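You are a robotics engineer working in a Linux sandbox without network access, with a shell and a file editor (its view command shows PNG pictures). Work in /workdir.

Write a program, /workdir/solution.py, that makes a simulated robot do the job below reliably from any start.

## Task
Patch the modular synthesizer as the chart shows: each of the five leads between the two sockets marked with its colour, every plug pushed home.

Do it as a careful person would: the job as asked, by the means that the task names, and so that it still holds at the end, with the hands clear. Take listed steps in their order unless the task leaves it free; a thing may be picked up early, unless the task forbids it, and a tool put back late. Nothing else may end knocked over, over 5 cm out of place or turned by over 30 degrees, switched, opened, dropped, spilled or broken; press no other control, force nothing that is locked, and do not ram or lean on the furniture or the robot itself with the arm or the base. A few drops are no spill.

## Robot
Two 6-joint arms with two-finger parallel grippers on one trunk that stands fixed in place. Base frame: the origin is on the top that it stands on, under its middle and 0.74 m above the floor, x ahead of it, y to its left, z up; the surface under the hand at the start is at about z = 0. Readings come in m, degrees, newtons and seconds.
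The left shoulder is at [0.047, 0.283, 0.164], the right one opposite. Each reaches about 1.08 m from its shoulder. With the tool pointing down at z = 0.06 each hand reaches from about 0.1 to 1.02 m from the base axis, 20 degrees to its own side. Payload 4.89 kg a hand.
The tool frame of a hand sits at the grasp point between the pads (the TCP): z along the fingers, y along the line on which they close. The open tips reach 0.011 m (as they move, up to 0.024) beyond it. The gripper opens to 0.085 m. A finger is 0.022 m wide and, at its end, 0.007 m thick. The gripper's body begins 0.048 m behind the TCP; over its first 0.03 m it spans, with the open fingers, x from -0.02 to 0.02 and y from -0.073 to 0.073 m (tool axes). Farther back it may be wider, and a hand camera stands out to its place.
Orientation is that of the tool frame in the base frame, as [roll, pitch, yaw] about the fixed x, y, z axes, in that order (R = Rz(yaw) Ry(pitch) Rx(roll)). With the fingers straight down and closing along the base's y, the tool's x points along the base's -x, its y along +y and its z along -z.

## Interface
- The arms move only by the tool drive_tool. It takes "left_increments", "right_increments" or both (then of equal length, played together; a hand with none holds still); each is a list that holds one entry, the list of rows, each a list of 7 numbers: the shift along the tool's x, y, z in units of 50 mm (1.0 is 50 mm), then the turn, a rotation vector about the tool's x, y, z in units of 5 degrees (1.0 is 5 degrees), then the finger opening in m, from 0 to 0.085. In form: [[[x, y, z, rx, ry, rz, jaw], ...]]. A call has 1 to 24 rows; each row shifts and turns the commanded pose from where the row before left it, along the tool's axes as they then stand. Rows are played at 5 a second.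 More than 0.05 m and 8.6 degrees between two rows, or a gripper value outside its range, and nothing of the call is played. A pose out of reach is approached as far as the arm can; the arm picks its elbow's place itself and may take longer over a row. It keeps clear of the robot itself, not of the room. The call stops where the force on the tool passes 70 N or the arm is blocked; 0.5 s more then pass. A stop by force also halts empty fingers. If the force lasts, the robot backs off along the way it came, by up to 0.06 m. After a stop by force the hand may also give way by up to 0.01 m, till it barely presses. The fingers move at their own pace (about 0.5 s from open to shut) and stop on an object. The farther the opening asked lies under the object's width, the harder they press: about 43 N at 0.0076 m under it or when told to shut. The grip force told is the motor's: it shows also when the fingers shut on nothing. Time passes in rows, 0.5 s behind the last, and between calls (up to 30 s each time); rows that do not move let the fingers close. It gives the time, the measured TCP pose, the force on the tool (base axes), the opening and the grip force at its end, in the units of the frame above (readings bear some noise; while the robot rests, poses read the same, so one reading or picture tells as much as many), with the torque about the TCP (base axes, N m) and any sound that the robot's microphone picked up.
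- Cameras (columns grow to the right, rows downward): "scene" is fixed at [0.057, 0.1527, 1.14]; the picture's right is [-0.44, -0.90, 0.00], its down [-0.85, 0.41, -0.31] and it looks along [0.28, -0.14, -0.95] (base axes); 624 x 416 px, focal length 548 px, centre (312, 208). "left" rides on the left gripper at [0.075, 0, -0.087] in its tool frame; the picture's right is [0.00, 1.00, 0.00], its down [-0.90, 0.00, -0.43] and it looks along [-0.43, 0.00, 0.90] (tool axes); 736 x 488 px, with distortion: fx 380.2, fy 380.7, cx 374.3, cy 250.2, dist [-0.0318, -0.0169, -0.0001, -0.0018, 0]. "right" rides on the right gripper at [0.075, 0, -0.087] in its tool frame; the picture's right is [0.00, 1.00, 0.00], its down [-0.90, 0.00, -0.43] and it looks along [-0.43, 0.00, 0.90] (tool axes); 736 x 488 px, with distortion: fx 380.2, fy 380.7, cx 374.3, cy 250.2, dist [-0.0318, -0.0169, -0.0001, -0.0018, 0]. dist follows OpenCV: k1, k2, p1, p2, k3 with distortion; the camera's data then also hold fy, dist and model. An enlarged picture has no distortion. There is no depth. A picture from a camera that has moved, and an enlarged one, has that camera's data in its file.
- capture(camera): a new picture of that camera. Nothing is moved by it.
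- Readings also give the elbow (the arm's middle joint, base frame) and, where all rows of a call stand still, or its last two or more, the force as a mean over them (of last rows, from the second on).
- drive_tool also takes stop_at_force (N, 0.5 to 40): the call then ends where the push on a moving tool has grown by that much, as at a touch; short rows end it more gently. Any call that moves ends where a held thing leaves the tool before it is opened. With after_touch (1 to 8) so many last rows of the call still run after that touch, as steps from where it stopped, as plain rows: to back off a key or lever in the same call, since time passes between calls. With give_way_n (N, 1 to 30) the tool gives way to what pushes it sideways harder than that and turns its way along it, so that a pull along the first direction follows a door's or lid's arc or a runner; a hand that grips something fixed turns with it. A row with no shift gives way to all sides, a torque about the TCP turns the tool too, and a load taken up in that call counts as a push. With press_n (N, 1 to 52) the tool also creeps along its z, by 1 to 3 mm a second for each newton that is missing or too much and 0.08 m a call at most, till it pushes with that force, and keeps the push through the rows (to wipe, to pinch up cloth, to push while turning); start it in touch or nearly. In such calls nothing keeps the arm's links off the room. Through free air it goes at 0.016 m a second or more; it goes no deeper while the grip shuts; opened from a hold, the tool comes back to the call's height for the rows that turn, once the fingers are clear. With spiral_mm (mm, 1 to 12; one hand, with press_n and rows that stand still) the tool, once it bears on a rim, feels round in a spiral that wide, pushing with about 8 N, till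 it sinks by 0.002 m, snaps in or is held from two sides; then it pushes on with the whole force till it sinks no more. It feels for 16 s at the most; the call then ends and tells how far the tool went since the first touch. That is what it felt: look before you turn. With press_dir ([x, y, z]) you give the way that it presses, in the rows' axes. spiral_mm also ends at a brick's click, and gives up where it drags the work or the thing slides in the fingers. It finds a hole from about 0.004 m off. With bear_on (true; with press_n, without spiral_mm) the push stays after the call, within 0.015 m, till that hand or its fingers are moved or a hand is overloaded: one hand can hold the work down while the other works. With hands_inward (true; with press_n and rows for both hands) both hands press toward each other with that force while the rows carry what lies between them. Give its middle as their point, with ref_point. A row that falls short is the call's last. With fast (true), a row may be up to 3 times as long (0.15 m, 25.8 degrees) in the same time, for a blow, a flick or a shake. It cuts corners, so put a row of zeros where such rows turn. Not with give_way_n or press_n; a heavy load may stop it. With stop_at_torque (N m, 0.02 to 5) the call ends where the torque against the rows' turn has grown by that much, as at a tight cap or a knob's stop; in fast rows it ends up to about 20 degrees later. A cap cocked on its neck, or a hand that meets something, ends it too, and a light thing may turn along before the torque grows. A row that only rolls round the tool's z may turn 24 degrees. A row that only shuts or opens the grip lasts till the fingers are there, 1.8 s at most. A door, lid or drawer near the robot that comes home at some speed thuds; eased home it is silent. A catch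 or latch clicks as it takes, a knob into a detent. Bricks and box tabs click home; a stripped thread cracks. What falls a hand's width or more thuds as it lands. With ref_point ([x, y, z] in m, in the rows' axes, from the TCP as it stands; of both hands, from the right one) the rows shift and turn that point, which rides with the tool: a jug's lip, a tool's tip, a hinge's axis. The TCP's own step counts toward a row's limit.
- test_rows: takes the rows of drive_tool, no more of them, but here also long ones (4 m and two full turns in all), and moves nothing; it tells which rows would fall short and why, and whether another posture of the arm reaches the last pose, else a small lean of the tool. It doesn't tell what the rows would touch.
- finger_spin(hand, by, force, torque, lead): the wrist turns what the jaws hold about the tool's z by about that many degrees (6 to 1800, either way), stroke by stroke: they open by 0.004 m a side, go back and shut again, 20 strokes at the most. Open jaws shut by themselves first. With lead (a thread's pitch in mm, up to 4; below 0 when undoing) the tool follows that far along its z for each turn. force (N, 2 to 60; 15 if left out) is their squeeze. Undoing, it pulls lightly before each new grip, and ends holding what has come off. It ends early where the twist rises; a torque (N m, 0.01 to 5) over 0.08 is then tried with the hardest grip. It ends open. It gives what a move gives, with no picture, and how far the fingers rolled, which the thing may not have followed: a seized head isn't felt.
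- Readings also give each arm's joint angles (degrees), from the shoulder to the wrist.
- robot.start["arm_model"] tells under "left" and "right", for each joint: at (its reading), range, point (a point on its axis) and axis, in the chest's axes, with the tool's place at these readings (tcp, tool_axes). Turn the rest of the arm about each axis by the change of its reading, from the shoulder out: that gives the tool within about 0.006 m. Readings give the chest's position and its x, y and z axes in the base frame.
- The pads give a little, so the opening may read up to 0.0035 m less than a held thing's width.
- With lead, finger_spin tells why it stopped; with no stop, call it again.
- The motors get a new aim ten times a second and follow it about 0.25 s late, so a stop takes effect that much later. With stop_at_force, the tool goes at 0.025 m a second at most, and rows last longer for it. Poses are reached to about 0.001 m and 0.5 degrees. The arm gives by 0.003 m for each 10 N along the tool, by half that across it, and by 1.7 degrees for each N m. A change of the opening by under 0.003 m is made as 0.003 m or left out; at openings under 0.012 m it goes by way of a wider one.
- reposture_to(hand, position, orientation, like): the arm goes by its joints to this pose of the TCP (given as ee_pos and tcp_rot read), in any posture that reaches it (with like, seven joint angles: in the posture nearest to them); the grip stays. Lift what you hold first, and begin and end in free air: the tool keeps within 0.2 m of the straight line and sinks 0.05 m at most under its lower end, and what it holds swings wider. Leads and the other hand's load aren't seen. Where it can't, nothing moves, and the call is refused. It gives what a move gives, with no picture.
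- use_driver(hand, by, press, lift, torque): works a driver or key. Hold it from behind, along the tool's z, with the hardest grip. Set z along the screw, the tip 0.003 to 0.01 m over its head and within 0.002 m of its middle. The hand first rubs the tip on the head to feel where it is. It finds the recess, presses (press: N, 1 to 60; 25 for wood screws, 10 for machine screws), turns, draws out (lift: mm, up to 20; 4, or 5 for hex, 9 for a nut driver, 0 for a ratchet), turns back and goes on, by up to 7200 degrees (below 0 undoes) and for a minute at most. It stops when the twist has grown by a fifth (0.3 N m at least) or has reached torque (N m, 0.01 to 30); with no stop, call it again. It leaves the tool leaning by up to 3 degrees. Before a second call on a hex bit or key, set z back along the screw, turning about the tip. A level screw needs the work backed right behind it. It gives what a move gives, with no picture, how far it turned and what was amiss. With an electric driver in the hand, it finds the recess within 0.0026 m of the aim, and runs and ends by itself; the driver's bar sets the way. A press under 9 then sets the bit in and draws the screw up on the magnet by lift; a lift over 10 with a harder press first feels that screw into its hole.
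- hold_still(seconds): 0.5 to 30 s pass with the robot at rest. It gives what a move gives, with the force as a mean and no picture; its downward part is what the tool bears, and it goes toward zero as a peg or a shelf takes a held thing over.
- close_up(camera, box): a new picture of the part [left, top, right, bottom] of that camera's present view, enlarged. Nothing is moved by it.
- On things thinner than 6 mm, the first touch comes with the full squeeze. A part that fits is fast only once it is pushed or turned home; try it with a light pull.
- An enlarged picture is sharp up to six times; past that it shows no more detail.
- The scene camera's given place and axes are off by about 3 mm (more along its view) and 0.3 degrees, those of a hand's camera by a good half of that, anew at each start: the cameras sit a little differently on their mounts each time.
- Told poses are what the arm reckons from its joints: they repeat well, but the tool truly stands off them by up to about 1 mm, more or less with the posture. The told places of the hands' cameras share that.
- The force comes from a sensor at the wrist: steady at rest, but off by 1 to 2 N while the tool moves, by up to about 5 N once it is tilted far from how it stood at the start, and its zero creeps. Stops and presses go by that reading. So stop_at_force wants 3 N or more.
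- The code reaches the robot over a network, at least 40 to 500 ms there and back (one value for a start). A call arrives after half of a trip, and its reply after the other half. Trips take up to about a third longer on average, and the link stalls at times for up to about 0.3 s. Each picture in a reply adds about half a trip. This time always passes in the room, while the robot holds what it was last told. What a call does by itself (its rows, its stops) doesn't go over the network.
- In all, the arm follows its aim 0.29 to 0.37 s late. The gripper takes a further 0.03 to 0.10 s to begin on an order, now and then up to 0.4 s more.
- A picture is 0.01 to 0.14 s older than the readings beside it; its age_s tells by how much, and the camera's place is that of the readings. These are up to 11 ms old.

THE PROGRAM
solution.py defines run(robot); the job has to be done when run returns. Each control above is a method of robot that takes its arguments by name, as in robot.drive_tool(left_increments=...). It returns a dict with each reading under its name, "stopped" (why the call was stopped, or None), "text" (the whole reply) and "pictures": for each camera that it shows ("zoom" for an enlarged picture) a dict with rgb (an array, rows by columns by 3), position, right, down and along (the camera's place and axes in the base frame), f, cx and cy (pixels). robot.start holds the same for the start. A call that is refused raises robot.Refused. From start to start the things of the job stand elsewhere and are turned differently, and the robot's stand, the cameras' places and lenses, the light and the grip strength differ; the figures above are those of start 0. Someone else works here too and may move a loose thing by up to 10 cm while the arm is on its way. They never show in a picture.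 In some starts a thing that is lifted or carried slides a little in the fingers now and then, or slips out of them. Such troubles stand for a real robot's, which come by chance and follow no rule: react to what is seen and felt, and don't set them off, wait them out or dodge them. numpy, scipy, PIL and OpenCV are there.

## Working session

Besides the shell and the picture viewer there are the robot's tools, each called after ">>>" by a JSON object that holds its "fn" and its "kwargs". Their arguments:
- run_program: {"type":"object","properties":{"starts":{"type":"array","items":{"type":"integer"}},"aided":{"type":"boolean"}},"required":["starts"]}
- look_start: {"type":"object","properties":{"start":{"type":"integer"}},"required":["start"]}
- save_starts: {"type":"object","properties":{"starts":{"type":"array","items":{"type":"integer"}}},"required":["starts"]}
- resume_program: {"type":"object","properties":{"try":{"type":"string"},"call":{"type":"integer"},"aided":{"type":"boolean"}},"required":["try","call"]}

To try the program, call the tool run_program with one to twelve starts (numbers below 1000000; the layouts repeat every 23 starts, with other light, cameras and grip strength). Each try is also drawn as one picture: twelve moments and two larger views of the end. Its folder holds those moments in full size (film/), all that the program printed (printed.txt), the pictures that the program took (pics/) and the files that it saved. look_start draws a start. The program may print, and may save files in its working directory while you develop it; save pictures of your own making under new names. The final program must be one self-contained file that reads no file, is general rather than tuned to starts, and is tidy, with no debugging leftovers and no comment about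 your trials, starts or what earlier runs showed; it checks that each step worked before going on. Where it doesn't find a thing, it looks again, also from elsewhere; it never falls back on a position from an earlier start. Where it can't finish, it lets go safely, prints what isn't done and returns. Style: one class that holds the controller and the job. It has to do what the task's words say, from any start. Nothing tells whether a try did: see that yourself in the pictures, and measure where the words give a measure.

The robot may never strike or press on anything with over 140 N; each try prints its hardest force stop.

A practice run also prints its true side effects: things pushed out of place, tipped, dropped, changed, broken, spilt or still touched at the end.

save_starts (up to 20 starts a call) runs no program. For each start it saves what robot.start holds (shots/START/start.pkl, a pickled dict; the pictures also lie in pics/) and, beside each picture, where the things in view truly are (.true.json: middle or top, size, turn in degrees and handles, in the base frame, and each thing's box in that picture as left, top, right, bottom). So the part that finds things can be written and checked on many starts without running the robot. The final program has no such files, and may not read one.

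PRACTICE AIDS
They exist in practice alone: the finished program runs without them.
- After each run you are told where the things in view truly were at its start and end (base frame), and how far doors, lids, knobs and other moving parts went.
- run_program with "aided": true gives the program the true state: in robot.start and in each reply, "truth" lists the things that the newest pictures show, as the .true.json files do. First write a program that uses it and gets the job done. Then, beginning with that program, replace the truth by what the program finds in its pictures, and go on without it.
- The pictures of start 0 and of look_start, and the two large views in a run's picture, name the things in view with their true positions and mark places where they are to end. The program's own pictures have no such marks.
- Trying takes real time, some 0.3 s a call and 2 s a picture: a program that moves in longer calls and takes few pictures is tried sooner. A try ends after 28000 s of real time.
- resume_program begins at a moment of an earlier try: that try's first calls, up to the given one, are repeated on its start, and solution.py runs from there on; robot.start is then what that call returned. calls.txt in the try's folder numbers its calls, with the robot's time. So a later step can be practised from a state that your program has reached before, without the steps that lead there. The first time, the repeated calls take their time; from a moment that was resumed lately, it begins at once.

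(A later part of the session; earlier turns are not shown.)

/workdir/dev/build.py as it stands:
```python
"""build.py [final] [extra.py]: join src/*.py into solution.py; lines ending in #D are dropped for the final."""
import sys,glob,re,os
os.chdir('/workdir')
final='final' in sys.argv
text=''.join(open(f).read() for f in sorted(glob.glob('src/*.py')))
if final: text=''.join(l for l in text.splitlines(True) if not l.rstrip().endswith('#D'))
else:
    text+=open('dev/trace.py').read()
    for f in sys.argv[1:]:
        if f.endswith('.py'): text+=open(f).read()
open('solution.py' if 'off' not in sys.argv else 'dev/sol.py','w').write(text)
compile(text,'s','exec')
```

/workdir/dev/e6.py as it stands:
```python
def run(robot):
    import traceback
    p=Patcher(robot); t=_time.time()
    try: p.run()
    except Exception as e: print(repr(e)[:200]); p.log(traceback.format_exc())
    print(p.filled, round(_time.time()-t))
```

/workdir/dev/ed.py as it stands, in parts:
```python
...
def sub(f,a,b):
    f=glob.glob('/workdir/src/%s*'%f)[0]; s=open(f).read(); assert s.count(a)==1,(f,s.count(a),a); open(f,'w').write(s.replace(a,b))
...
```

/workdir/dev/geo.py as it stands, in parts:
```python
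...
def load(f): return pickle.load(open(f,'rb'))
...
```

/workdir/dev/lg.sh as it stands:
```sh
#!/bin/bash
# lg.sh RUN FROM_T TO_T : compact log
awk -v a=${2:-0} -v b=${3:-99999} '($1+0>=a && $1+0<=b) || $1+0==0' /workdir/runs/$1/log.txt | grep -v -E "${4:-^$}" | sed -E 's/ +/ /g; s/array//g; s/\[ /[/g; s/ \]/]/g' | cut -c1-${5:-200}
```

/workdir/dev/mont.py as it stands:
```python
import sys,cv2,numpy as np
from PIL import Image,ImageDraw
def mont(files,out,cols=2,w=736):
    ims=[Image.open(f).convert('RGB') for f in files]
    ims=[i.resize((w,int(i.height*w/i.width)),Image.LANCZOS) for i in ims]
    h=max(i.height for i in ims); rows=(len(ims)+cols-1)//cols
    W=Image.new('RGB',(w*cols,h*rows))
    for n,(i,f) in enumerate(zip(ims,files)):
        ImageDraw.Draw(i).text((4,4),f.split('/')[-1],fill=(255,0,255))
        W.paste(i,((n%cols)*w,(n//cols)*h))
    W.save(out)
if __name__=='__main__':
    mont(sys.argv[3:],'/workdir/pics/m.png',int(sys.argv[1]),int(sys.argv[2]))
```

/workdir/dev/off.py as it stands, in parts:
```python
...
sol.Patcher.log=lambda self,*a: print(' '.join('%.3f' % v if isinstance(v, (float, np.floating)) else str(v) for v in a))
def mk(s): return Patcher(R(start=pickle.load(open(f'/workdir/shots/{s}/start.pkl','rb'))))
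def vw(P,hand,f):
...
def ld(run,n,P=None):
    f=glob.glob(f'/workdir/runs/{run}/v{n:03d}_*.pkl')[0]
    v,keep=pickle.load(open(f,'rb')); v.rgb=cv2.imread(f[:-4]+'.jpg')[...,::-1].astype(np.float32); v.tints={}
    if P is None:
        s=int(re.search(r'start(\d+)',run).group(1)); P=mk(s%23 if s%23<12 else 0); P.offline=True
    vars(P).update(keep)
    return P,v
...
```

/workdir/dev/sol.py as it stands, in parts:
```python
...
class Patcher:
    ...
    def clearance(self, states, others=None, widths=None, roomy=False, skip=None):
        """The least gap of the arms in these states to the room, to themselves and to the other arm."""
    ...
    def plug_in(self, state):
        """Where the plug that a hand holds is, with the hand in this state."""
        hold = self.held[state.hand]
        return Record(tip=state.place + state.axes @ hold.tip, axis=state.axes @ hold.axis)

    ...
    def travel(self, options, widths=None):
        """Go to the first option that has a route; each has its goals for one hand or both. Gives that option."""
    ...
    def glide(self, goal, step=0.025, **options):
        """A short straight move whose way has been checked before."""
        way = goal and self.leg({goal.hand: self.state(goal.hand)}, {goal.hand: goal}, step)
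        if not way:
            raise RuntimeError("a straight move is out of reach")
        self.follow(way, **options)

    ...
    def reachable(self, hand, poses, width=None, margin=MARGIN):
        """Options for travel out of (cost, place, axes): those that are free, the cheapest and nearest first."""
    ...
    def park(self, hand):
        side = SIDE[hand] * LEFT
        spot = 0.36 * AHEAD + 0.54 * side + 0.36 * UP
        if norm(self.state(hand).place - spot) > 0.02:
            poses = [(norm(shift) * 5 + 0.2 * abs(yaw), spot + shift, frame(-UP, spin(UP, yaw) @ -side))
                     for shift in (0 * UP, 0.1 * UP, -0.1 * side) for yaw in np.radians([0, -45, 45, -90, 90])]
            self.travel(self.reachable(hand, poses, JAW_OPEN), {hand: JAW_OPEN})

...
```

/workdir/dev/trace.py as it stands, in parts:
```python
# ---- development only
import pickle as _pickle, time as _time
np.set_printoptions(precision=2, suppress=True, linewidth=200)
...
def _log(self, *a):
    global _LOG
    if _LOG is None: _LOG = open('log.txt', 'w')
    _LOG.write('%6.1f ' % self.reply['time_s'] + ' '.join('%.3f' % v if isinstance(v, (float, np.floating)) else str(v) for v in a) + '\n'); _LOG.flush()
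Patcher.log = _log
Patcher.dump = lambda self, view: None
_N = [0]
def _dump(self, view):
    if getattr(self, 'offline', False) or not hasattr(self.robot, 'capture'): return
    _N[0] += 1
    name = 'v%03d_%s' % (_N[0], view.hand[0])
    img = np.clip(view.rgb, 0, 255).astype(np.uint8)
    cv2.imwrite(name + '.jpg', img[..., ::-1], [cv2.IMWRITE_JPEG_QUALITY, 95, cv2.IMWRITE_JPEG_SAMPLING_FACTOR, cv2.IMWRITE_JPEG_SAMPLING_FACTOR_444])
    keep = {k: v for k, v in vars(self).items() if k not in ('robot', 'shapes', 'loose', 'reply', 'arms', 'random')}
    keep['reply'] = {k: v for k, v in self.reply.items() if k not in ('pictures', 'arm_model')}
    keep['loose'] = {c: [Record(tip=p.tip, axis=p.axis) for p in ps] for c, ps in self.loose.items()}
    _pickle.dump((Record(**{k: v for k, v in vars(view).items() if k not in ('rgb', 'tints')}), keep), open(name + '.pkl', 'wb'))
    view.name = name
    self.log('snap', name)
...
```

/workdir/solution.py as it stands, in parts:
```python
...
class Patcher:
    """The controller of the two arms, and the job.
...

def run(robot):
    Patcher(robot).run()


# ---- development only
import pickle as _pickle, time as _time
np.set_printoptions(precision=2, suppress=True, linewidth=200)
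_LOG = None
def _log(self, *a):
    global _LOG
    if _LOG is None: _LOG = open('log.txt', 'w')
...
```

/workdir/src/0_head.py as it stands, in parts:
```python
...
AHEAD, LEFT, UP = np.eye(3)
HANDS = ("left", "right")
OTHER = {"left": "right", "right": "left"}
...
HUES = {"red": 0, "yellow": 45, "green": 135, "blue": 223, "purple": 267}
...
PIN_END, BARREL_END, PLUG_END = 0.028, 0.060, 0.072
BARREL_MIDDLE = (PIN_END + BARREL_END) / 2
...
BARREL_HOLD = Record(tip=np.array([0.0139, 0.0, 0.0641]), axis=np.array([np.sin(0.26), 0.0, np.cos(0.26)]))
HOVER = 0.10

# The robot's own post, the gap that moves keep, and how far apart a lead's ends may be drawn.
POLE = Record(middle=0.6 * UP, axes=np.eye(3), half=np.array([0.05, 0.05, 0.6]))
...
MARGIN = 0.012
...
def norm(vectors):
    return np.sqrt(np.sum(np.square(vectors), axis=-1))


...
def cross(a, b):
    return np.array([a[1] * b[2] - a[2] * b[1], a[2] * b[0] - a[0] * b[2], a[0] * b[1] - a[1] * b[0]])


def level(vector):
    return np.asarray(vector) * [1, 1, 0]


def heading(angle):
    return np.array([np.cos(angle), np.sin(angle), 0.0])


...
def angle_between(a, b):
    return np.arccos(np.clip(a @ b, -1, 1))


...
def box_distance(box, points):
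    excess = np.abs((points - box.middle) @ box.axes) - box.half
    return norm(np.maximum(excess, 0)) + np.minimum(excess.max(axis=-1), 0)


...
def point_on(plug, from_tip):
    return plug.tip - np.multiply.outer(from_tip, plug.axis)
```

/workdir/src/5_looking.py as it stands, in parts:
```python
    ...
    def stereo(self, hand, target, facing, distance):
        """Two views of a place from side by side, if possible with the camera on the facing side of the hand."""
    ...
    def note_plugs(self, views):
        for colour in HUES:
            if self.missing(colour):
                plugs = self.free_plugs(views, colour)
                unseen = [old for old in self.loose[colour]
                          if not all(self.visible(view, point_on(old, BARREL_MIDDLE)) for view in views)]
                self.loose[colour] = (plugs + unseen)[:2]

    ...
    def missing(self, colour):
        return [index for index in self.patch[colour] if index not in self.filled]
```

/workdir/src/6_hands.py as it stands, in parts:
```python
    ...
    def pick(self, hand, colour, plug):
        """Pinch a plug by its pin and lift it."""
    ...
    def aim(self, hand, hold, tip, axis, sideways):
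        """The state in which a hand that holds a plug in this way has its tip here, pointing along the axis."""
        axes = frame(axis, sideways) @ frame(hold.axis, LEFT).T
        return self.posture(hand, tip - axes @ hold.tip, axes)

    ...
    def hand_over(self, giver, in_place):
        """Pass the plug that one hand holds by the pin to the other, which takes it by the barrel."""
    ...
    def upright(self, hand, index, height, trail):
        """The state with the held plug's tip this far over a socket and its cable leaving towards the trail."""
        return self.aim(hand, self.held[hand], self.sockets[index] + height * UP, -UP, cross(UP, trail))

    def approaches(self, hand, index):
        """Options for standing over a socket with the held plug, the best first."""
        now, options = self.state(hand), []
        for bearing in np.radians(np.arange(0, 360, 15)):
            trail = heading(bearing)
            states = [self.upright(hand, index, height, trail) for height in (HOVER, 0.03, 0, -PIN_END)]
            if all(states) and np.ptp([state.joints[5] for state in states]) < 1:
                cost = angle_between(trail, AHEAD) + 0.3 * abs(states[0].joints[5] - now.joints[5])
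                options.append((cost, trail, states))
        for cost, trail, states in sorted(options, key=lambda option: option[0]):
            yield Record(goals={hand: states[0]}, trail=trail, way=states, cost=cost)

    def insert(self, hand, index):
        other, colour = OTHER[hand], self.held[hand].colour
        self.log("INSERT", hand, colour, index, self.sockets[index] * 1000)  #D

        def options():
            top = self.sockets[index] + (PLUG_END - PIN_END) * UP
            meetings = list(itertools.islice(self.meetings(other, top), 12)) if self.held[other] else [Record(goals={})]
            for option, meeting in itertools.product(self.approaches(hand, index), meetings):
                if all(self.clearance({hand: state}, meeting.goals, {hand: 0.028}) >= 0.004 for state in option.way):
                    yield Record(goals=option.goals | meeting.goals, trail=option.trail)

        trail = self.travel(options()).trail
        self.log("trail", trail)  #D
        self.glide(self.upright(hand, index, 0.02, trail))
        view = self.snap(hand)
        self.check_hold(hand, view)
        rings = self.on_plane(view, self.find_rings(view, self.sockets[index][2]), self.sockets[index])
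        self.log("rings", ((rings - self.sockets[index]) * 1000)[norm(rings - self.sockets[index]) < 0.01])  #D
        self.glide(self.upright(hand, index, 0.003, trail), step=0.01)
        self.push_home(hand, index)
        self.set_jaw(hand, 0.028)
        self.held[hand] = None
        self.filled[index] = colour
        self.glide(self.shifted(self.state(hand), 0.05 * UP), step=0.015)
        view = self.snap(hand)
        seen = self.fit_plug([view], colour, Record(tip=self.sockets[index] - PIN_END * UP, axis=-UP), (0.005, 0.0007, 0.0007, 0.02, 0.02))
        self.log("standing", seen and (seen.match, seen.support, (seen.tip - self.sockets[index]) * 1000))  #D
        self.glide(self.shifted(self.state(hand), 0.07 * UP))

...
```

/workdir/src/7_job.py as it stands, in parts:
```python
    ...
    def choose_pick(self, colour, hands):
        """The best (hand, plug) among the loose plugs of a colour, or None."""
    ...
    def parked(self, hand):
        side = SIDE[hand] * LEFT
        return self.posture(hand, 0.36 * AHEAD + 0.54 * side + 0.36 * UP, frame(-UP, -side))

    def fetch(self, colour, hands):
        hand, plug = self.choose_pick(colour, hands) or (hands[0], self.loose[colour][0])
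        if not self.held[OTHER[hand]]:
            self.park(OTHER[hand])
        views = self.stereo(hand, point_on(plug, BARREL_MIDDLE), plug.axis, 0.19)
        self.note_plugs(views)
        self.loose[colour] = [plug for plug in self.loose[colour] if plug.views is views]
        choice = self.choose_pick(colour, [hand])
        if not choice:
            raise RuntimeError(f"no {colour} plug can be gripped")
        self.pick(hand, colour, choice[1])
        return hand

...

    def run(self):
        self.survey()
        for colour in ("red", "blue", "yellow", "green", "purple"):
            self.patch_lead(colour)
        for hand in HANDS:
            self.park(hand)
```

View /workdir/pics/m.png

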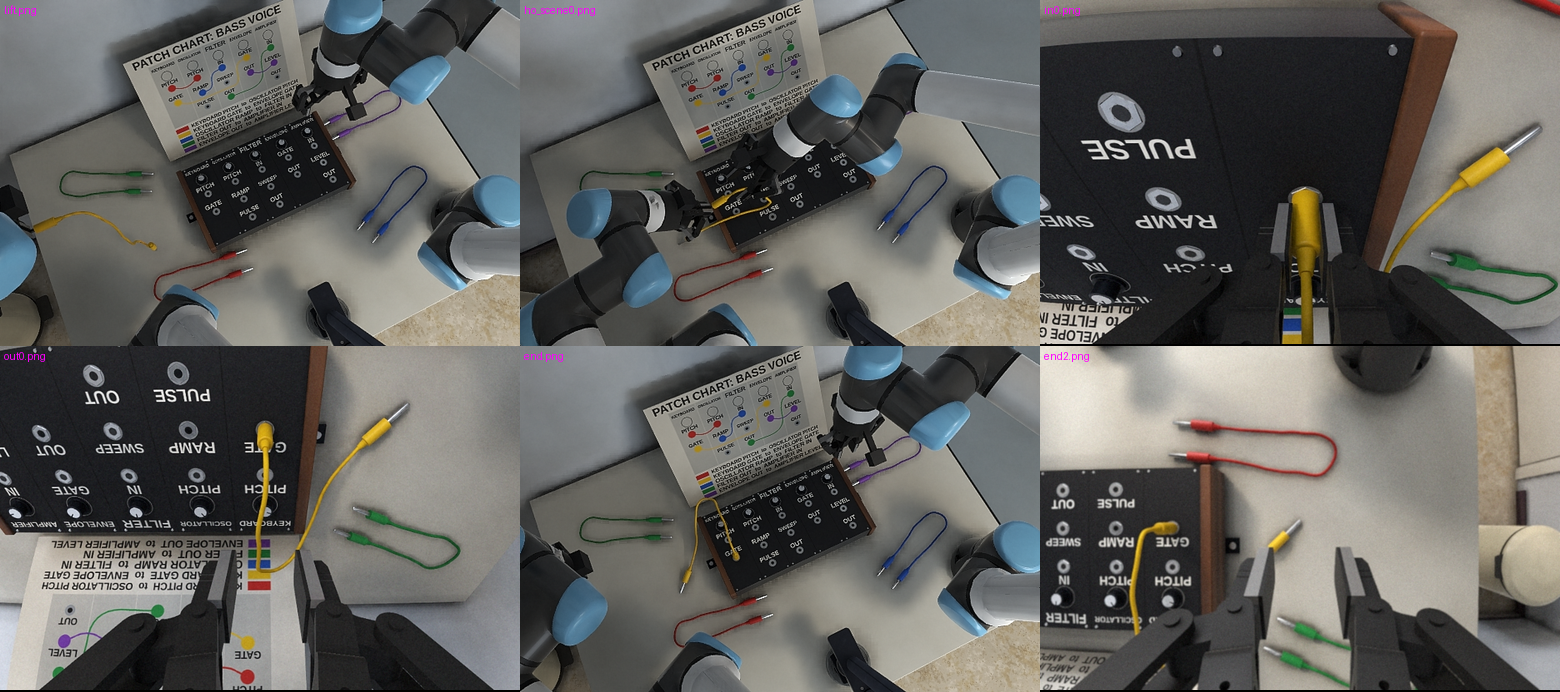

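```bash
cd /workdir; cat dev/ed.py; cd src; PYTHONPATH=../dev python3 - <<'E'
from ed import *
sub('0',"HOVER = 0.10\n","HOVER = 0.10\nTRAIL_LENGTH = 0.31  # how far from its socket a lead that is laid out straight has its other plug\n")
s=open('6_hands.py').read()
a=s.index("    def approaches(self, hand, index):"); b=s.index("        self.log(\"trail\", trail)")
s=s[:a]+'''    def descent(self, hand, index, trail):
        """The states on the way down into a socket, if the hand can take it; else None."""
        states = [self.upright(hand, index, height, trail) for height in (HOVER, 0.03, 0, -PIN_END)]
        others = {OTHER[hand]: self.parked(OTHER[hand])}
        if (all(states) and np.ptp([state.joints[5] for state in states]) < 1
                and all(self.clearance({hand: state}, others, {hand: 0.028}) >= 0.004 for state in states[::-1])):
            return states
        return None

    def landings(self, colour):
        """Ways to lay a lead out from one of its sockets onto the table, as (cost, socket, trail), the best first."""
        others = [point_on(plug, np.linspace(0, 0.22, 12)) for name in HUES if name != colour for plug in self.loose[name]]
        others = np.vstack([np.full((1, 3), 9.0)] + others)
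        ways = []
        for index, bearing in itertools.product(self.patch[colour], np.radians(np.arange(0, 360, 10))):
            trail = heading(bearing)
            spot = level(self.sockets[index]) + TRAIL_LENGTH * trail
            room = min(box_distance(self.case, spot), box_distance(self.chart, spot), self.wall - spot[0],
                       *(norm(level(spot - arm.points[0])) - 0.15 for arm in self.arms.values()), norm(spot) - 0.15)
            cost = (10 * max(0.13 - room, 0) + 10 * max(abs(spot[1]) - 0.43, 0) + 10 * max(0.25 - spot[0], 0)
                    + 8 * max(0.05 - norm(level(others - spot)).min(), 0) + 0.1 * angle_between(trail, AHEAD))
            ways.append((cost, index, trail))
        return sorted(ways, key=lambda way: way[0])

    def lay_out(self, hand):
        """Lift the whole lead and bring the held plug to a socket so that its other plug comes to lie on free table."""
        hold = self.held[hand]

        def options():
            for cost, index, trail in self.landings(hold.colour):
                way = [self.aim(hand, hold, level(self.sockets[index]) + out * trail + height * UP, -UP, cross(UP, trail))
                       for out, height in ((0.22, 0.4), (0.2, 0.27), (0.12, 0.2))]
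                down = self.descent(hand, index, trail)
                if (down and all(way) and np.ptp([state.joints[5] for state in way + down]) < 1.5
                        and all(self.clearance({hand: state}) >= MARGIN for state in way)):
                    yield Record(goals={hand: way[0]}, way=way[1:] + down[:1], index=index, trail=trail, cost=cost)

        state = self.state(hand)
        rise = 0.4 - self.plug_in(state).tip[2]
        self.travel(self.reachable(hand, [(norm(shift), state.place + rise * UP + shift, state.axes) for shift in
                                          (0 * UP, 0.06 * AHEAD, -0.06 * AHEAD, 0.06 * LEFT, -0.06 * LEFT)]))
        self.scene()  #D
        option = self.travel(options())
        self.log("LAY", option.cost, option.index, option.trail)  #D
        for state in option.way:
            self.scene()  #D
            self.glide(state)
        return option.index, option.trail

    def bring_over(self, hand, index):
        """Bring the lead's second plug over its socket; gives the direction in which the cable leaves."""
        now = self.state(hand)

        def options():
            for trail in sorted(map(heading, np.radians(np.arange(0, 360, 15))), key=lambda trail: -trail[0]):
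                down = self.descent(hand, index, trail)
                if down:
                    yield Record(goals={hand: down[0]}, trail=trail)

        return self.travel(options()).trail

    def insert(self, hand, index, trail):
        colour = self.held[hand].colour
        self.log("INSERT", hand, colour, index, self.sockets[index] * 1000)  #D
'''+s[b:]
open('6_hands.py','w').write(s)
s=open('7_job.py').read()
a=s.index("    def fetch(self"); b=s.index("    def run(self)")
s=s[:a]+'''    def fetch(self, colour):
        plug = (self.choose_pick(colour, HANDS) or (None, self.loose[colour][0]))[1]
        hand = "left" if plug.tip[1] > 0 else "right"
        self.park(OTHER[hand])
        views = self.stereo(hand, point_on(plug, BARREL_MIDDLE), plug.axis, 0.19)
        self.note_plugs(views)
        self.loose[colour] = [plug for plug in self.loose[colour] if plug.views is views]
        choice = self.choose_pick(colour, [hand])
        if not choice:
            raise RuntimeError(f"no {colour} plug can be gripped")
        self.pick(hand, colour, choice[1])
        return hand

    def patch_lead(self, colour):
        giver = self.fetch(colour)
        self.hand_over(giver, False)
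        self.park(giver)
        index, trail = self.lay_out(OTHER[giver])
        self.insert(OTHER[giver], index, trail)
        spot = level(self.sockets[index]) + TRAIL_LENGTH * trail
        hand = "left" if spot[1] > 0 else "right"
        self.park(OTHER[hand])
        self.scene()  #D
        self.loose[colour] = []
        self.note_plugs(self.stereo(hand, spot - 0.05 * trail, trail, 0.3))
        self.log("LANDED", spot * 1000, [(p.tip * 1000, p.axis) for p in self.loose[colour]])  #D
        giver = self.fetch(colour)
        self.hand_over(giver, False)
        self.scene()  #D
        self.park(giver)
        index = self.missing(colour)[0]
        self.insert(OTHER[giver], index, self.bring_over(OTHER[giver], index))
        self.park(OTHER[giver])
        self.scene()  #D

'''+s[b:]
open('7_job.py','w').write(s)
E
cd ..; python3 dev/build.py dev/e6.py
```

```text
import re,glob
def sub(f,a,b):
    f=glob.glob('/workdir/src/%s*'%f)[0]; s=open(f).read(); assert s.count(a)==1,(f,s.count(a),a); open(f,'w').write(s.replace(a,b))
def method(name,text):
    """replace (or with empty text delete) a method wherever it is"""
    for f in sorted(glob.glob('/workdir/src/*.py')):
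        s=open(f).read()
        m=re.search(r'(    @staticmethod\n)?    def %s\(.*?\n\n(?=    def |    @|    # ---|\Z)'%name,s,re.S)
        if m:
            open(f,'w').write(s[:m.start()]+(text.strip('\n')+'\n\n' if text else '')+s[m.end():]); return
    raise KeyError(name)
```

>>> {"fn": "run_program", "kwargs": {"starts": [0,8,11]}}

```text
start 0: the program ran to its end; ended at 146 s after 74 calls; force stops 0; side effects: patch red a is still touched; picture: runs/011_start0/film.png
truly, at the start (base frame, m): red patch lead middle [0.225, 0.267, 0.003]; red patch plug middle [0.186, 0.143, 0.007], turned 26.0 degrees; red patch plug middle [0.233, 0.137, 0.007], turned 161.0 degrees; yellow patch lead middle [0.315, 0.361, 0.003]; yellow patch plug middle [0.268, 0.241, 0.007], turned 8.0 degrees; yellow patch plug middle [0.314, 0.232, 0.007], turned 162.0 degrees; blue patch lead middle [0.194, -0.329, 0.003]; blue patch plug middle [0.123, -0.22, 0.007], turned 12.0 degrees; blue patch plug middle [0.168, -0.201, 0.007], turned -140.0 degrees; green patch lead middle [0.563, 0.398, 0.003]; green patch plug middle [0.487, 0.293, 0.007], turned 104.0 degrees; green patch plug middle [0.531, 0.273, 0.007], turned 121.0 degrees; purple patch lead middle [0.431, -0.383, 0.003]; purple patch plug middle [0.401, -0.257, 0.007], turned -20.0 degrees; purple patch plug middle [0.449, -0.254, 0.007], turned -14.0 degrees; patch chart middle [0.625, -0.022, 0.133], turned -90.0 degrees
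truly, at the end (base frame, m): red patch lead middle [0.365, 0.167, 0.073]; red patch plug middle [0.387, 0.058, 0.095], turned -99.0 degrees; red patch plug middle [0.47, 0.294, 0.007], turned 142.0 degrees; yellow patch lead middle [0.315, 0.361, 0.003]; yellow patch plug middle [0.268, 0.241, 0.007], turned 10.0 degrees; yellow patch plug middle [0.314, 0.232, 0.007], turned 162.0 degrees; blue patch lead middle [0.194, -0.329, 0.003]; blue patch plug middle [0.123, -0.22, 0.007], turned 12.0 degrees; blue patch plug middle [0.168, -0.201, 0.007], turned -140.0 degrees; green patch lead middle [0.563, 0.398, 0.003]; green patch plug middle [0.489, 0.292, 0.007], turned -24.0 degrees; green patch plug middle [0.531, 0.273, 0.007], turned 121.0 degrees; purple patch lead middle [0.431, -0.383, 0.003]; purple patch plug middle [0.401, -0.257, 0.007], turned -20.0 degrees; purple patch plug middle [0.449, -0.254, 0.007], turned -14.0 degrees; patch chart middle [0.625, -0.022, 0.133], turned -90.0 degrees
RuntimeError('the pin met the rim')
{} 130

start 8: the program ran to its end; ended at 238 s after 129 calls; force stops 0; side effects: patch red a is still touched; picture: runs/011_start8/film.png
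truly, at the start (base frame, m): red patch lead middle [0.235, 0.349, 0.003]; red patch plug middle [0.233, 0.219, 0.007], turned 43.0 degrees; red patch plug middle [0.281, 0.227, 0.007], turned 178.0 degrees; yellow patch lead middle [0.341, 0.415, 0.003]; yellow patch plug middle [0.333, 0.286, 0.007], turned 26.0 degrees; yellow patch plug middle [0.381, 0.292, 0.007], turned -180.0 degrees; blue patch lead middle [0.305, -0.466, 0.005]; blue patch plug middle [0.272, -0.341, 0.007], turned -176.0 degrees; blue patch plug middle [0.332, -0.335, 0.007], turned -180.0 degrees; green patch lead middle [0.56, 0.379, 0.003]; green patch plug middle [0.486, 0.272, 0.007], turned 105.0 degrees; green patch plug middle [0.53, 0.253, 0.007], turned 122.0 degrees; purple patch lead middle [0.36, -0.406, 0.003]; purple patch plug middle [0.393, -0.286, 0.007], turned 157.0 degrees; purple patch plug middle [0.444, -0.299, 0.007], turned -54.0 degrees; patch chart middle [0.613, -0.028, 0.133], turned -91.0 degrees
truly, at the end (base frame, m): red patch lead middle [0.45, 0.119, 0.116]; red patch plug middle [0.386, 0.133, 0.095], turned 129.0 degrees; red patch plug middle [0.387, 0.059, 0.066], turned -102.0 degrees; yellow patch lead middle [0.341, 0.415, 0.003]; yellow patch plug middle [0.333, 0.286, 0.007], turned 26.0 degrees; yellow patch plug middle [0.381, 0.292, 0.007], turned -180.0 degrees; blue patch lead middle [0.305, -0.466, 0.005]; blue patch plug middle [0.272, -0.341, 0.007], turned -176.0 degrees; blue patch plug middle [0.332, -0.335, 0.007], turned -180.0 degrees; green patch lead middle [0.56, 0.379, 0.003]; green patch plug middle [0.486, 0.272, 0.007], turned 105.0 degrees; green patch plug middle [0.53, 0.253, 0.007], turned 122.0 degrees; purple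 patch lead middle [0.36, -0.406, 0.003]; purple patch plug middle [0.393, -0.286, 0.007], turned 157.0 degrees; purple patch plug middle [0.444, -0.299, 0.007], turned -54.0 degrees; patch chart middle [0.613, -0.028, 0.133], turned -91.0 degrees
RuntimeError('the pin met the rim')
{10: 'red'} 213

start 11: the program ran to its end; ended at 183 s after 99 calls; force stops 0; side effects: none; picture: runs/011_start11/film.png
truly, at the start (base frame, m): red patch lead middle [0.264, 0.417, 0.003]; red patch plug middle [0.246, 0.288, 0.007], turned 36.0 degrees; yellow patch lead middle [0.342, 0.478, 0.003]; yellow patch plug middle [0.332, 0.349, 0.007], turned 26.0 degrees; yellow patch plug middle [0.379, 0.354, 0.007], turned 179.0 degrees; blue patch lead middle [0.259, -0.393, 0.003]; blue patch plug middle [0.27, -0.263, 0.007], turned -26.0 degrees; blue patch plug middle [0.316, -0.276, 0.007], turned -178.0 degrees; green patch lead middle [0.534, 0.468, 0.003]; green patch plug middle [0.447, 0.371, 0.007], turned 97.0 degrees; green patch plug middle [0.488, 0.346, 0.007], turned 115.0 degrees; purple patch lead middle [0.36, -0.377, 0.003]; purple patch plug middle [0.395, -0.252, 0.007], turned -51.0 degrees; purple patch plug middle [0.438, -0.273, 0.007], turned -44.0 degrees; patch chart middle [0.622, 0.041, 0.133], turned -90.0 degrees
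truly, at the end (base frame, m): red patch lead middle [0.378, -0.003, 0.084]; red patch plug middle [0.505, -0.089, 0.026], turned -77.0 degrees; red patch plug middle [0.387, 0.109, 0.066], turned 111.0 degrees; yellow patch lead middle [0.342, 0.478, 0.003]; yellow patch plug middle [0.332, 0.349, 0.007], turned 22.0 degrees; yellow patch plug middle [0.379, 0.354, 0.007], turned 177.0 degrees; blue patch lead middle [0.259, -0.393, 0.003]; blue patch plug middle [0.27, -0.263, 0.007], turned -26.0 degrees; blue patch plug middle [0.316, -0.276, 0.007], turned -178.0 degrees; green patch lead middle [0.534, 0.468, 0.003]; green patch plug middle [0.447, 0.371, 0.007], turned 97.0 degrees; green patch plug middle [0.488, 0.346, 0.007], turned 115.0 degrees; purple patch lead middle [0.36, -0.377, 0.003]; purple patch plug middle [0.395, -0.252, 0.007], turned -51.0 degrees; purple patch plug middle [0.438, -0.273, 0.007], turned -44.0 degrees; patch chart middle [0.622, 0.041, 0.133], turned -90.0 degrees
RuntimeError('no red plug can be gripped')
{10: 'red'} 168
```

```bash
cd /workdir; for s in 0 8 11; do echo == $s; dev/lg.sh 011_start$s 110 999 ' at |snap |cand|File|  raise|\^|self\.|Trace|p.run' 170; done; ls runs/011_start*/s0*.jpg | xargs echo; python3 dev/mont.py 5 380 runs/011_start11/s0*.jpg runs/011_start8/s0*.jpg
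```

```text
== 0
 [-162.95 -162.91 -162.95 -89.1 -89.11 -15.32 -15.33 -15.38 58.42 58.34 58.33 132.04 131.97]
 [59.81 59.81 59.81 59.81 59.81 59.81 59.81 59.81 59.81 59.81 59.81 59.81 59.81]]
 114.6 jaw right 0.000 0.014 42.500 [0.4 -1.6 1.]
 115.7 jaw left 0.030 0.030 0.100 [-0.4 1.1 0.6]
 117.7 hold (np.float64(0.8235294117647058), [13], ([2.52, -0.13, -3.55]), ([0.05, -0.01, -0.02]))
 132.7 LAY 0.140 10 [0.17 0.98 0.]
 140.2 INSERT right red 10 [386.69 58.33 59.81]
 140.2 trail [0.17 0.98 0.]
 142.2 hold (np.float64(0.8888888888888888), [15], ([1.26, 0.52, -1.15]), ([0.03, 0.01, -0.01]))
 142.2 rings [[0.08 0.66 0.]]
 145.8 STOP stopped in row 3 (right hand): the force on the tool changed by as much as was asked; the commanded pose now lies on the row's line, as far along as the tool 
 145.8 rim 2.529 [0.3 1.8 1.3]
RuntimeError: the pin met the rim

== 8
 [-161.55 -161.56 -161.59 -88.16 -88.16 -14.55 -14.6 -14.59 59.03 59. 58.98 132.72 132.77]
 [60.8 60.8 60.8 60.8 60.8 60.8 60.8 60.8 60.8 60.8 60.8 60.8 60.8]]
 110.9 seen (np.float64(1.0), [19, 19], ([5.3 , 0.41, 1.88]), ([-0. , 0. , 0.01]))
 117.5 jaw right 0.000 0.014 43.000 [0.1 0.3 0.4]
 118.7 jaw left 0.030 0.030 0.000 [-0.4 -0.8 -1.4]
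 120.7 hold (np.float64(0.8125), [12], ([0.04, 0.15, -0.68]), ([0.02, 0. , -0.01]))
 135.0 LAY 0.140 10 [0.17 0.98 0.]
 142.6 INSERT right red 10 [386.31 58.98 60.8]
 142.6 trail [0.17 0.98 0.]
 144.6 hold (np.float64(0.8), [11], ([1.34, -0.55, -3.94]), ([0.03, -0.01, -0.01]))
 144.6 rings [[0.88 -0.07 -0.]]
 148.1 depth 4.960 [2.1 1.8 2.8] False
 149.3 depth 8.760 [2.5 2.1 0.9] False
 150.5 depth 12.477 [0.6 0.4 1.4] False
 151.7 depth 13.683 [-0.2 -0.8 4.6] False
 152.9 depth 15.483 [-0.2 -0.9 5.8] False
 154.0 depth 18.977 [0.1 -0.5 5.9] False
 155.2 depth 20.377 [-0.4 -0.6 9.5] False
 156.4 depth 20.977 [-1.1 -1.1 13.5] False
 157.6 depth 21.965 [-0.6 0.6 18.] False
 158.8 depth 24.558 [-0.5 1.1 17.2] False
 159.9 depth 27.858 [-0.3 1. 17.3] False
 161.1 depth 30.658 [-1.1 0.6 18.] False
 162.3 depth 32.458 [-1.4 0.3 20.2] True
 165.1 jaw right 0.028 0.029 0.000 [-0.4 -0.1 0.]
 167.1 standing (np.float64(1.0), [22], ([1.12, 1.78, -29.49]))
 185.5 LANDED [440.14 364.27 0.] [(([414.03, 350.25, 7.]), ([-0.31, 0.95, 0.]))]
 185.5 choices [(np.float64(-1.05), 'left', ([414., 350., 7.])), (np.float64(1.05), 'right', ([414., 350., 7.]))]
 190.8 choices [(np.float64(-1.05), 'left', ([415., 350., 7.]))]
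 190.8 PICK left red [415.04 350.01 7.] [-0.3 0.95 0.]
 193.8 grip 0.000 0.030 [0. 0. 1.] [-0. 0. -1.]
 195.6 still (np.float64(0.9259259259259259), [24], ([-0.49, 1.76, 0.66]))
 198.7 down [-0.07 -0.25 0.26] None
 200.1 jaw left 0.000 0.006 41.300 [0.3 0.1 0.3]
 205.0 meeting 0.713
 205.0 HANDOVER left [400.41 349.47 160.12] [-0. 0.85 -0.52]
 212.4 seen (np.float64(1.0), [22, 22], ([1.12, -0.29, 0.18]), ([-0. , 0. , 0.03]))
 217.5 jaw right 0.000 0.014 42.700 [0.5 -1.8 -0.4]
 218.7 jaw left 0.030 0.030 0.100 [0.5 0.2 0.9]
 220.7 hold (np.float64(0.7647058823529411), [12], ([0.49, -0.24, 0.59]), ([0.03, -0. , -0.01]))
 232.3 INSERT right red 12 [386.35 132.77 60.8]
 232.3 trail [1. 0. 0.]
 234.3 hold (np.float64(0.7058823529411765), [11], ([-0.43, -0.09, 1.43]), ([0., -0., -0.]))
 234.3 rings [[0.14 0.17 0.]]
 237.8 STOP stopped in row 3 (right hand): the force on the tool changed by as much as was asked; the commanded pose now lies on the row's line, as far along as the tool 
 237.8 rim 0.942 [0.6 0. 0.3]
RuntimeError: the pin met the rim

== 11
 [-112.99 -112.96 -112.93 -38.99 -38.93 34.98 35.05 35.1 108.94 108.99 109.1 183.07 183.14]
 [60.93 60.93 60.93 60.93 60.93 60.93 60.93 60.93 60.93 60.93 60.93 60.93 60.93]]
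 113.4 seen (np.float64(1.0), [22, 22], ([1.07, -0.78, 0.21]), ([-0. , 0. , 0.03]))
 118.5 jaw right 0.000 0.014 36.900 [1.1 -1.1 0.5]
 119.7 jaw left 0.030 0.030 0.000 [-0.4 -1.2 0.9]
 121.7 hold (np.float64(0.8888888888888888), [15], ([0.19, 0.41, 0.14]), ([0.02, 0. , -0.01]))
 134.9 LAY 1.147 10 [0.34 -0.94 0.]
 142.4 INSERT right red 10 [387.14 109.1 60.93]
 142.4 trail [0.34 -0.94 0.]
 144.4 hold (np.float64(0.8888888888888888), [15], ([0.39, 0.36, -0.6]), ([0.02, -0. , -0.01]))
 144.4 rings [[0.27 0.22 0.]]
 147.8 depth 6.135 [-0.3 0. -0.2] False
 148.9 depth 8.535 [-0.5 0. 1.8] False
 150.1 depth 10.135 [-1.2 -0.6 4.9] False
 151.3 depth 12.834 [-1.4 -0.4 3.5] False
 152.4 depth 15.826 [-1.8 -1.4 4.5] False
 153.6 depth 17.230 [-1.8 -0.1 7.7] False
 154.8 depth 18.631 [-1.8 0. 11.1] False
 156.0 depth 22.031 [-0.7 0.3 10.4] False
 157.1 depth 25.031 [-1. 0.7 10.2] False
 158.3 depth 27.631 [-2.6 0.4 10.] True
 159.5 depth 28.826 [-0.9 -1.2 14.6] True
 160.7 depth 28.922 [-2. -2.7 20.9] True
 163.4 jaw right 0.028 0.029 0.000 [-1.4 0.5 0.4]
 165.4 standing (np.float64(1.0), [22], ([0.84, -0.68, -28.82]))
 177.2 LANDED [493.16 -182.21 0.] [(([525.68, -101.39, 0.46]), ([0.6 , -0.36, -0.72]))]
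 177.2 choices []
 182.8 choices []
RuntimeError: no red plug can be gripped

runs/011_start0/s0127.jpg runs/011_start0/s0132.jpg runs/011_start0/s0135.jpg runs/011_start0/s0137.jpg runs/011_start11/s0131.jpg runs/011_start11/s0134.jpg runs/011_start11/s0137.jpg runs/011_start11/s0139.jpg runs/011_start11/s0167.jpg runs/011_start8/s0128.jpg runs/011_start8/s0135.jpg runs/011_start8/s0137.jpg runs/011_start8/s0140.jpg runs/011_start8/s0175.jpg runs/011_start8/s0220.jpg
```

View /workdir/pics/m.png

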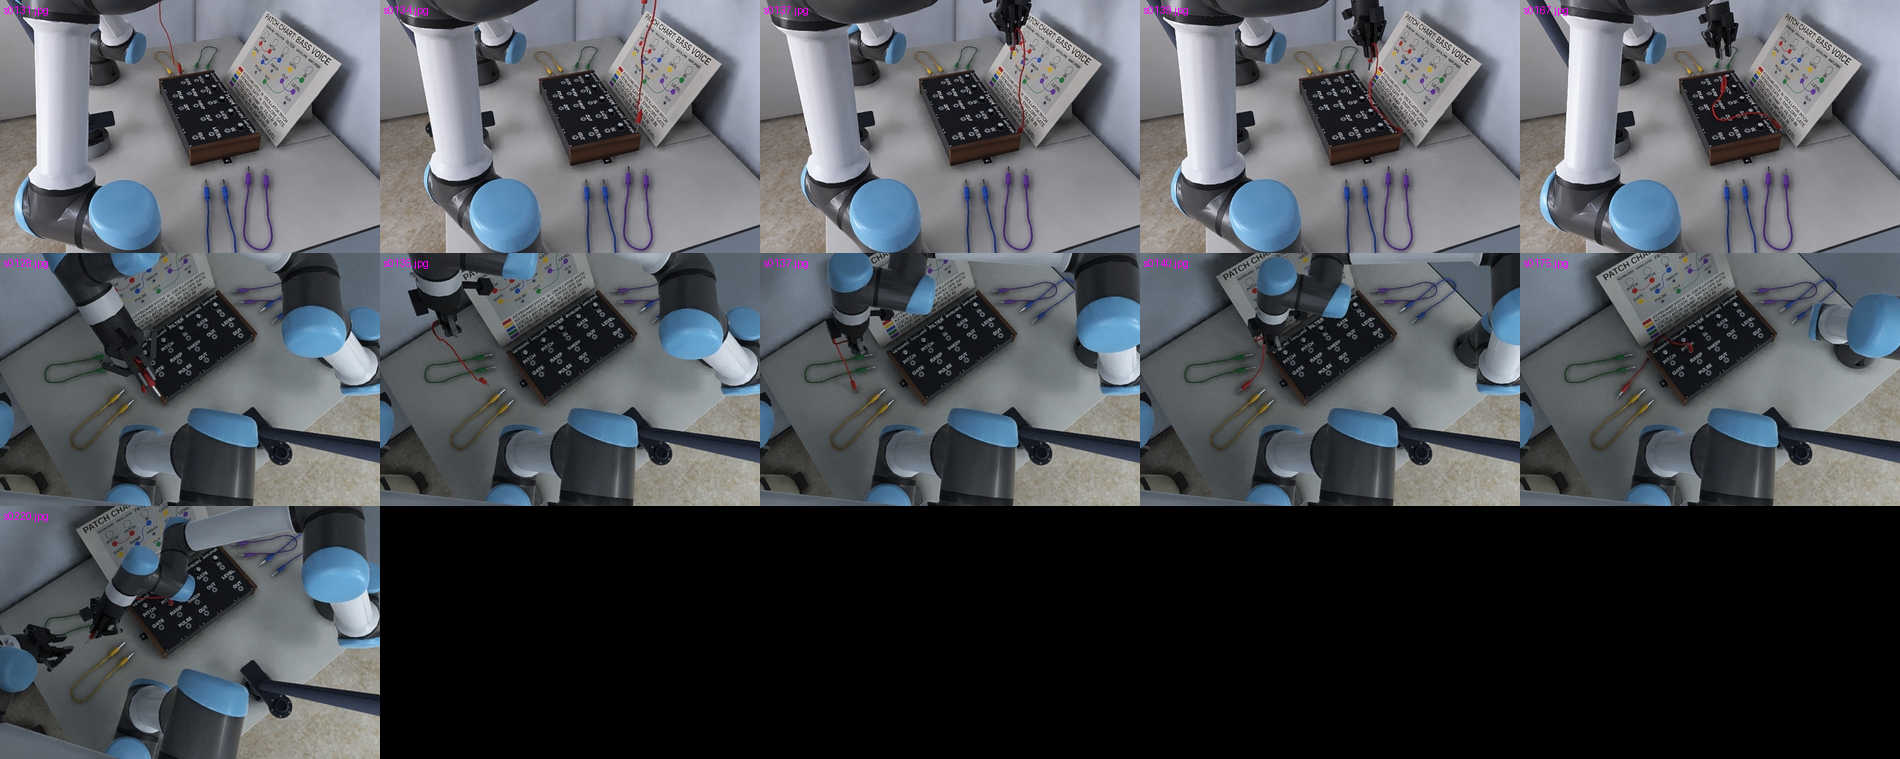

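```bash
cd /workdir; tail -8 runs/011_start0/calls.txt | cut -c1-160; grep snap runs/011_start0/log.txt | tail -2
cat > dev/resume.py <<'E'
"""resume.py RUN VIEWNUM 'python code using p' : solution.py that restores the state at that picture; prints the call number"""
import sys,glob,base64,pickle,subprocess,re,zlib
sys.path.insert(0,'/workdir/dev')
run,n,code=sys.argv[1],int(sys.argv[2]),sys.argv[3]
v,keep=pickle.load(open(glob.glob(f'/workdir/runs/{run}/v{n:03d}_*.pkl')[0],'rb'))
s=int(re.search(r'start(\d+)',run).group(1))
start=keep.pop('start',None) or {k:v for k,v in pickle.load(open(f'/workdir/shots/{s}/start.pkl','rb')).items() if k!='pictures'}
blob=base64.b64encode(zlib.compress(pickle.dumps((start,keep)))).decode()
body='\n'.join('        '+l for l in code.splitlines())
open('/tmp/res.py','w').write(f'''
def run(robot):
    import traceback,base64,zlib
    start,keep=_pickle.loads(zlib.decompress(base64.b64decode("{blob}")))
    p=Patcher(Record(start=start)); p.robot=robot; vars(p).update(keep); _N[0]={n}; _START.update(start)
    try:
{body}
    except Exception as e: print(repr(e)[:200]); p.log(traceback.format_exc())
    print(p.filled)
''')
subprocess.run(['python3','/workdir/dev/build.py','/tmp/res.py'])
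caps=[l for l in open(f'/workdir/runs/{run}/calls.txt') if 'capture' in l]
first=int(re.search(r'v(\d+)_',sorted(glob.glob(f'/workdir/runs/{run}/v*.pkl'))[0]).group(1))
print(caps[n-1][:80] if len(caps)>=n else ('rel',caps[n-first][:80]))
E
python3 - <<'E'
s=open('/workdir/dev/trace.py').read()
s=s.replace("_N = [0]\n","_N = [0]\n_START = {}\n").replace("    keep['loose'] =","    if not _START: _START.update({k: v for k, v in self.robot.start.items() if k != 'pictures'})\n    keep['start'] = _START\n    keep['loose'] =")
s=s.replace("' '.join('%.3f' % v if isinstance(v, (float, np.floating)) else str(v) for v in a) + '\\n')","_re.sub(r'np\\.float\\d+\\((-?\\d+\\.?\\d{0,2})\\d*\\)', r'\\1', ' '.join('%.3f' % v if isinstance(v, (float, np.floating)) else str(v) for v in a)).replace('\\n ', ' ') + '\\n')").replace("import pickle as _pickle,","import re as _re, pickle as _pickle,")
open('/workdir/dev/trace.py','w').write(s)
E
python3 dev/resume.py 011_start0 21 'hand="right"; index=10; trail=unit([.17,.98,0])
p.glide(p.shifted(p.upright(hand,index,0.004,trail),0.003*LEFT),step=.01)
f0=p.force(hand)
p.drive({hand:[[0,0,0,0,0,0,0]]*3},press_n=30,spiral_mm=5,press_dir=list(map(float,p.held[hand].axis)))
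p.log(p.reply["text"]); p.log((p.plug_in(p.state(hand)).tip-p.sockets[index])*1000,p.force(hand)-f0)
p.nudge(hand,0*UP); p.log((p.plug_in(p.state(hand)).tip-p.sockets[index])*1000,p.force(hand)-f0)'
```

```text
67 135.4 s close_up
68 137.6 s drive_tool
69 137.8 s close_up
70 140.2 s drive_tool
71 142.2 s drive_tool
72 142.3 s capture
73 144.2 s drive_tool
74 145.8 s drive_tool
 117.7 snap v020_r
 142.2 snap v021_r
72 142.3 s capture
```

>>> {"fn": "resume_program", "kwargs": {"try": "011_start0", "call": 72}}

```text
start 0: the program ran to its end; ended at 151 s after 3 calls; force stops 0; side effects: patch red a is still touched; picture: runs/012_start0/film.png
truly, at the start (base frame, m): red patch lead middle [0.225, 0.267, 0.003]; red patch plug middle [0.186, 0.143, 0.007], turned 26.0 degrees; red patch plug middle [0.233, 0.137, 0.007], turned 161.0 degrees; yellow patch lead middle [0.315, 0.361, 0.003]; yellow patch plug middle [0.268, 0.241, 0.007], turned 8.0 degrees; yellow patch plug middle [0.314, 0.232, 0.007], turned 162.0 degrees; blue patch lead middle [0.194, -0.329, 0.003]; blue patch plug middle [0.123, -0.22, 0.007], turned 12.0 degrees; blue patch plug middle [0.168, -0.201, 0.007], turned -140.0 degrees; green patch lead middle [0.563, 0.398, 0.003]; green patch plug middle [0.487, 0.293, 0.007], turned 104.0 degrees; green patch plug middle [0.531, 0.273, 0.007], turned 121.0 degrees; purple patch lead middle [0.431, -0.383, 0.003]; purple patch plug middle [0.401, -0.257, 0.007], turned -20.0 degrees; purple patch plug middle [0.449, -0.254, 0.007], turned -14.0 degrees; patch chart middle [0.625, -0.022, 0.133], turned -90.0 degrees
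truly, at the end (base frame, m): red patch lead middle [0.362, 0.17, 0.061]; red patch plug middle [0.387, 0.059, 0.066], turned -97.0 degrees; red patch plug middle [0.47, 0.294, 0.007], turned 142.0 degrees; yellow patch lead middle [0.315, 0.361, 0.003]; yellow patch plug middle [0.268, 0.241, 0.007], turned 10.0 degrees; yellow patch plug middle [0.314, 0.232, 0.007], turned 162.0 degrees; blue patch lead middle [0.194, -0.329, 0.003]; blue patch plug middle [0.123, -0.22, 0.007], turned 12.0 degrees; blue patch plug middle [0.168, -0.201, 0.007], turned -140.0 degrees; green patch lead middle [0.563, 0.398, 0.003]; green patch plug middle [0.489, 0.292, 0.007], turned -24.0 degrees; green patch plug middle [0.531, 0.273, 0.007], turned 121.0 degrees; purple patch plug middle [0.401, -0.257, 0.007], turned -20.0 degrees; patch chart middle [0.625, -0.022, 0.133], turned -90.0 degrees
{}
```

```bash
cd /workdir; dev/lg.sh 012_start0 0 999 '^$' 700; cat runs/012_start0/calls.txt | tail -5
```

```text
 144.0 at right [386.72 59.32 129.66] err [0.41 0.14 0.25] 0.393 F [-0.5 -1.1 -0.7] w 0.014 j [38. 13. 114. 138. 80. -42.]
 149.5 STOP stopped in row 3 (right hand): it sank and bears again, or is held from two sides; the commanded pose is now the measured one
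 149.5 time_s: 149.5
left_ee_pos: [0.3604, 0.5403, 0.3594]
left_tcp_rot: [-179.6, 0.1, -90.2]
left_ft_force: [0.4, 0.2, 0.0]
left_mean force: [0.24, 0.08, 0.16]
left_moment: [-0.02, 0.04, 0.0]
left_width: 0.085
left_finger_force: 0.0
left_joint angles: [-46.5, -27.3, 0.0, 108.6, 81.7, 89.8, 43.4]
left_elbow: [-0.0688, 0.2739, 0.542]
right_ee_pos: [0.3865, 0.0579, 0.0937]
right_tcp_rot: [-180.0, 15.7, -99.5]
right_ft_force: [0.6, -0.8, 0.1]
right_mean force: [-0.48, -2.44, 7.58]
right_moment: [0.22, 0.01, 0.03]
right_width: 0.014
right_finger_force: 43.0
right_joint angles: [37.7, 16.0, 0.0, 116.8, 144.4, 79.4, -41.8]
right_elbow: [0.148, -0.343, 0.573]
right joints allow a turn about the tool's z of: [210.0, -130.0]
the right tool went since the first touch: [-0.0003, -0.0011, -0.018]
chest position: [-0.0001, -0.0, 0.1641]
chest axes: [[1.0, 0.0001, 0.0], [-0.0001, 1.0, 0.0], [0.0, 0.0, 1.0]]
heard: snap
stopped in row 3 (right hand): it sank and bears again, or is held from two sides; the commanded pose is now the measured one
 149.5 [0.32 2.53 -32.01] [1.1 0.3 0.8]
 150.5 [0.31 2.42 -32.02] [0.3 -0.4 0.4]
71 142.2 s drive_tool
72 142.3 s capture
73 144.0 s drive_tool
74 149.5 s drive_tool
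75 150.5 s drive_tool
```

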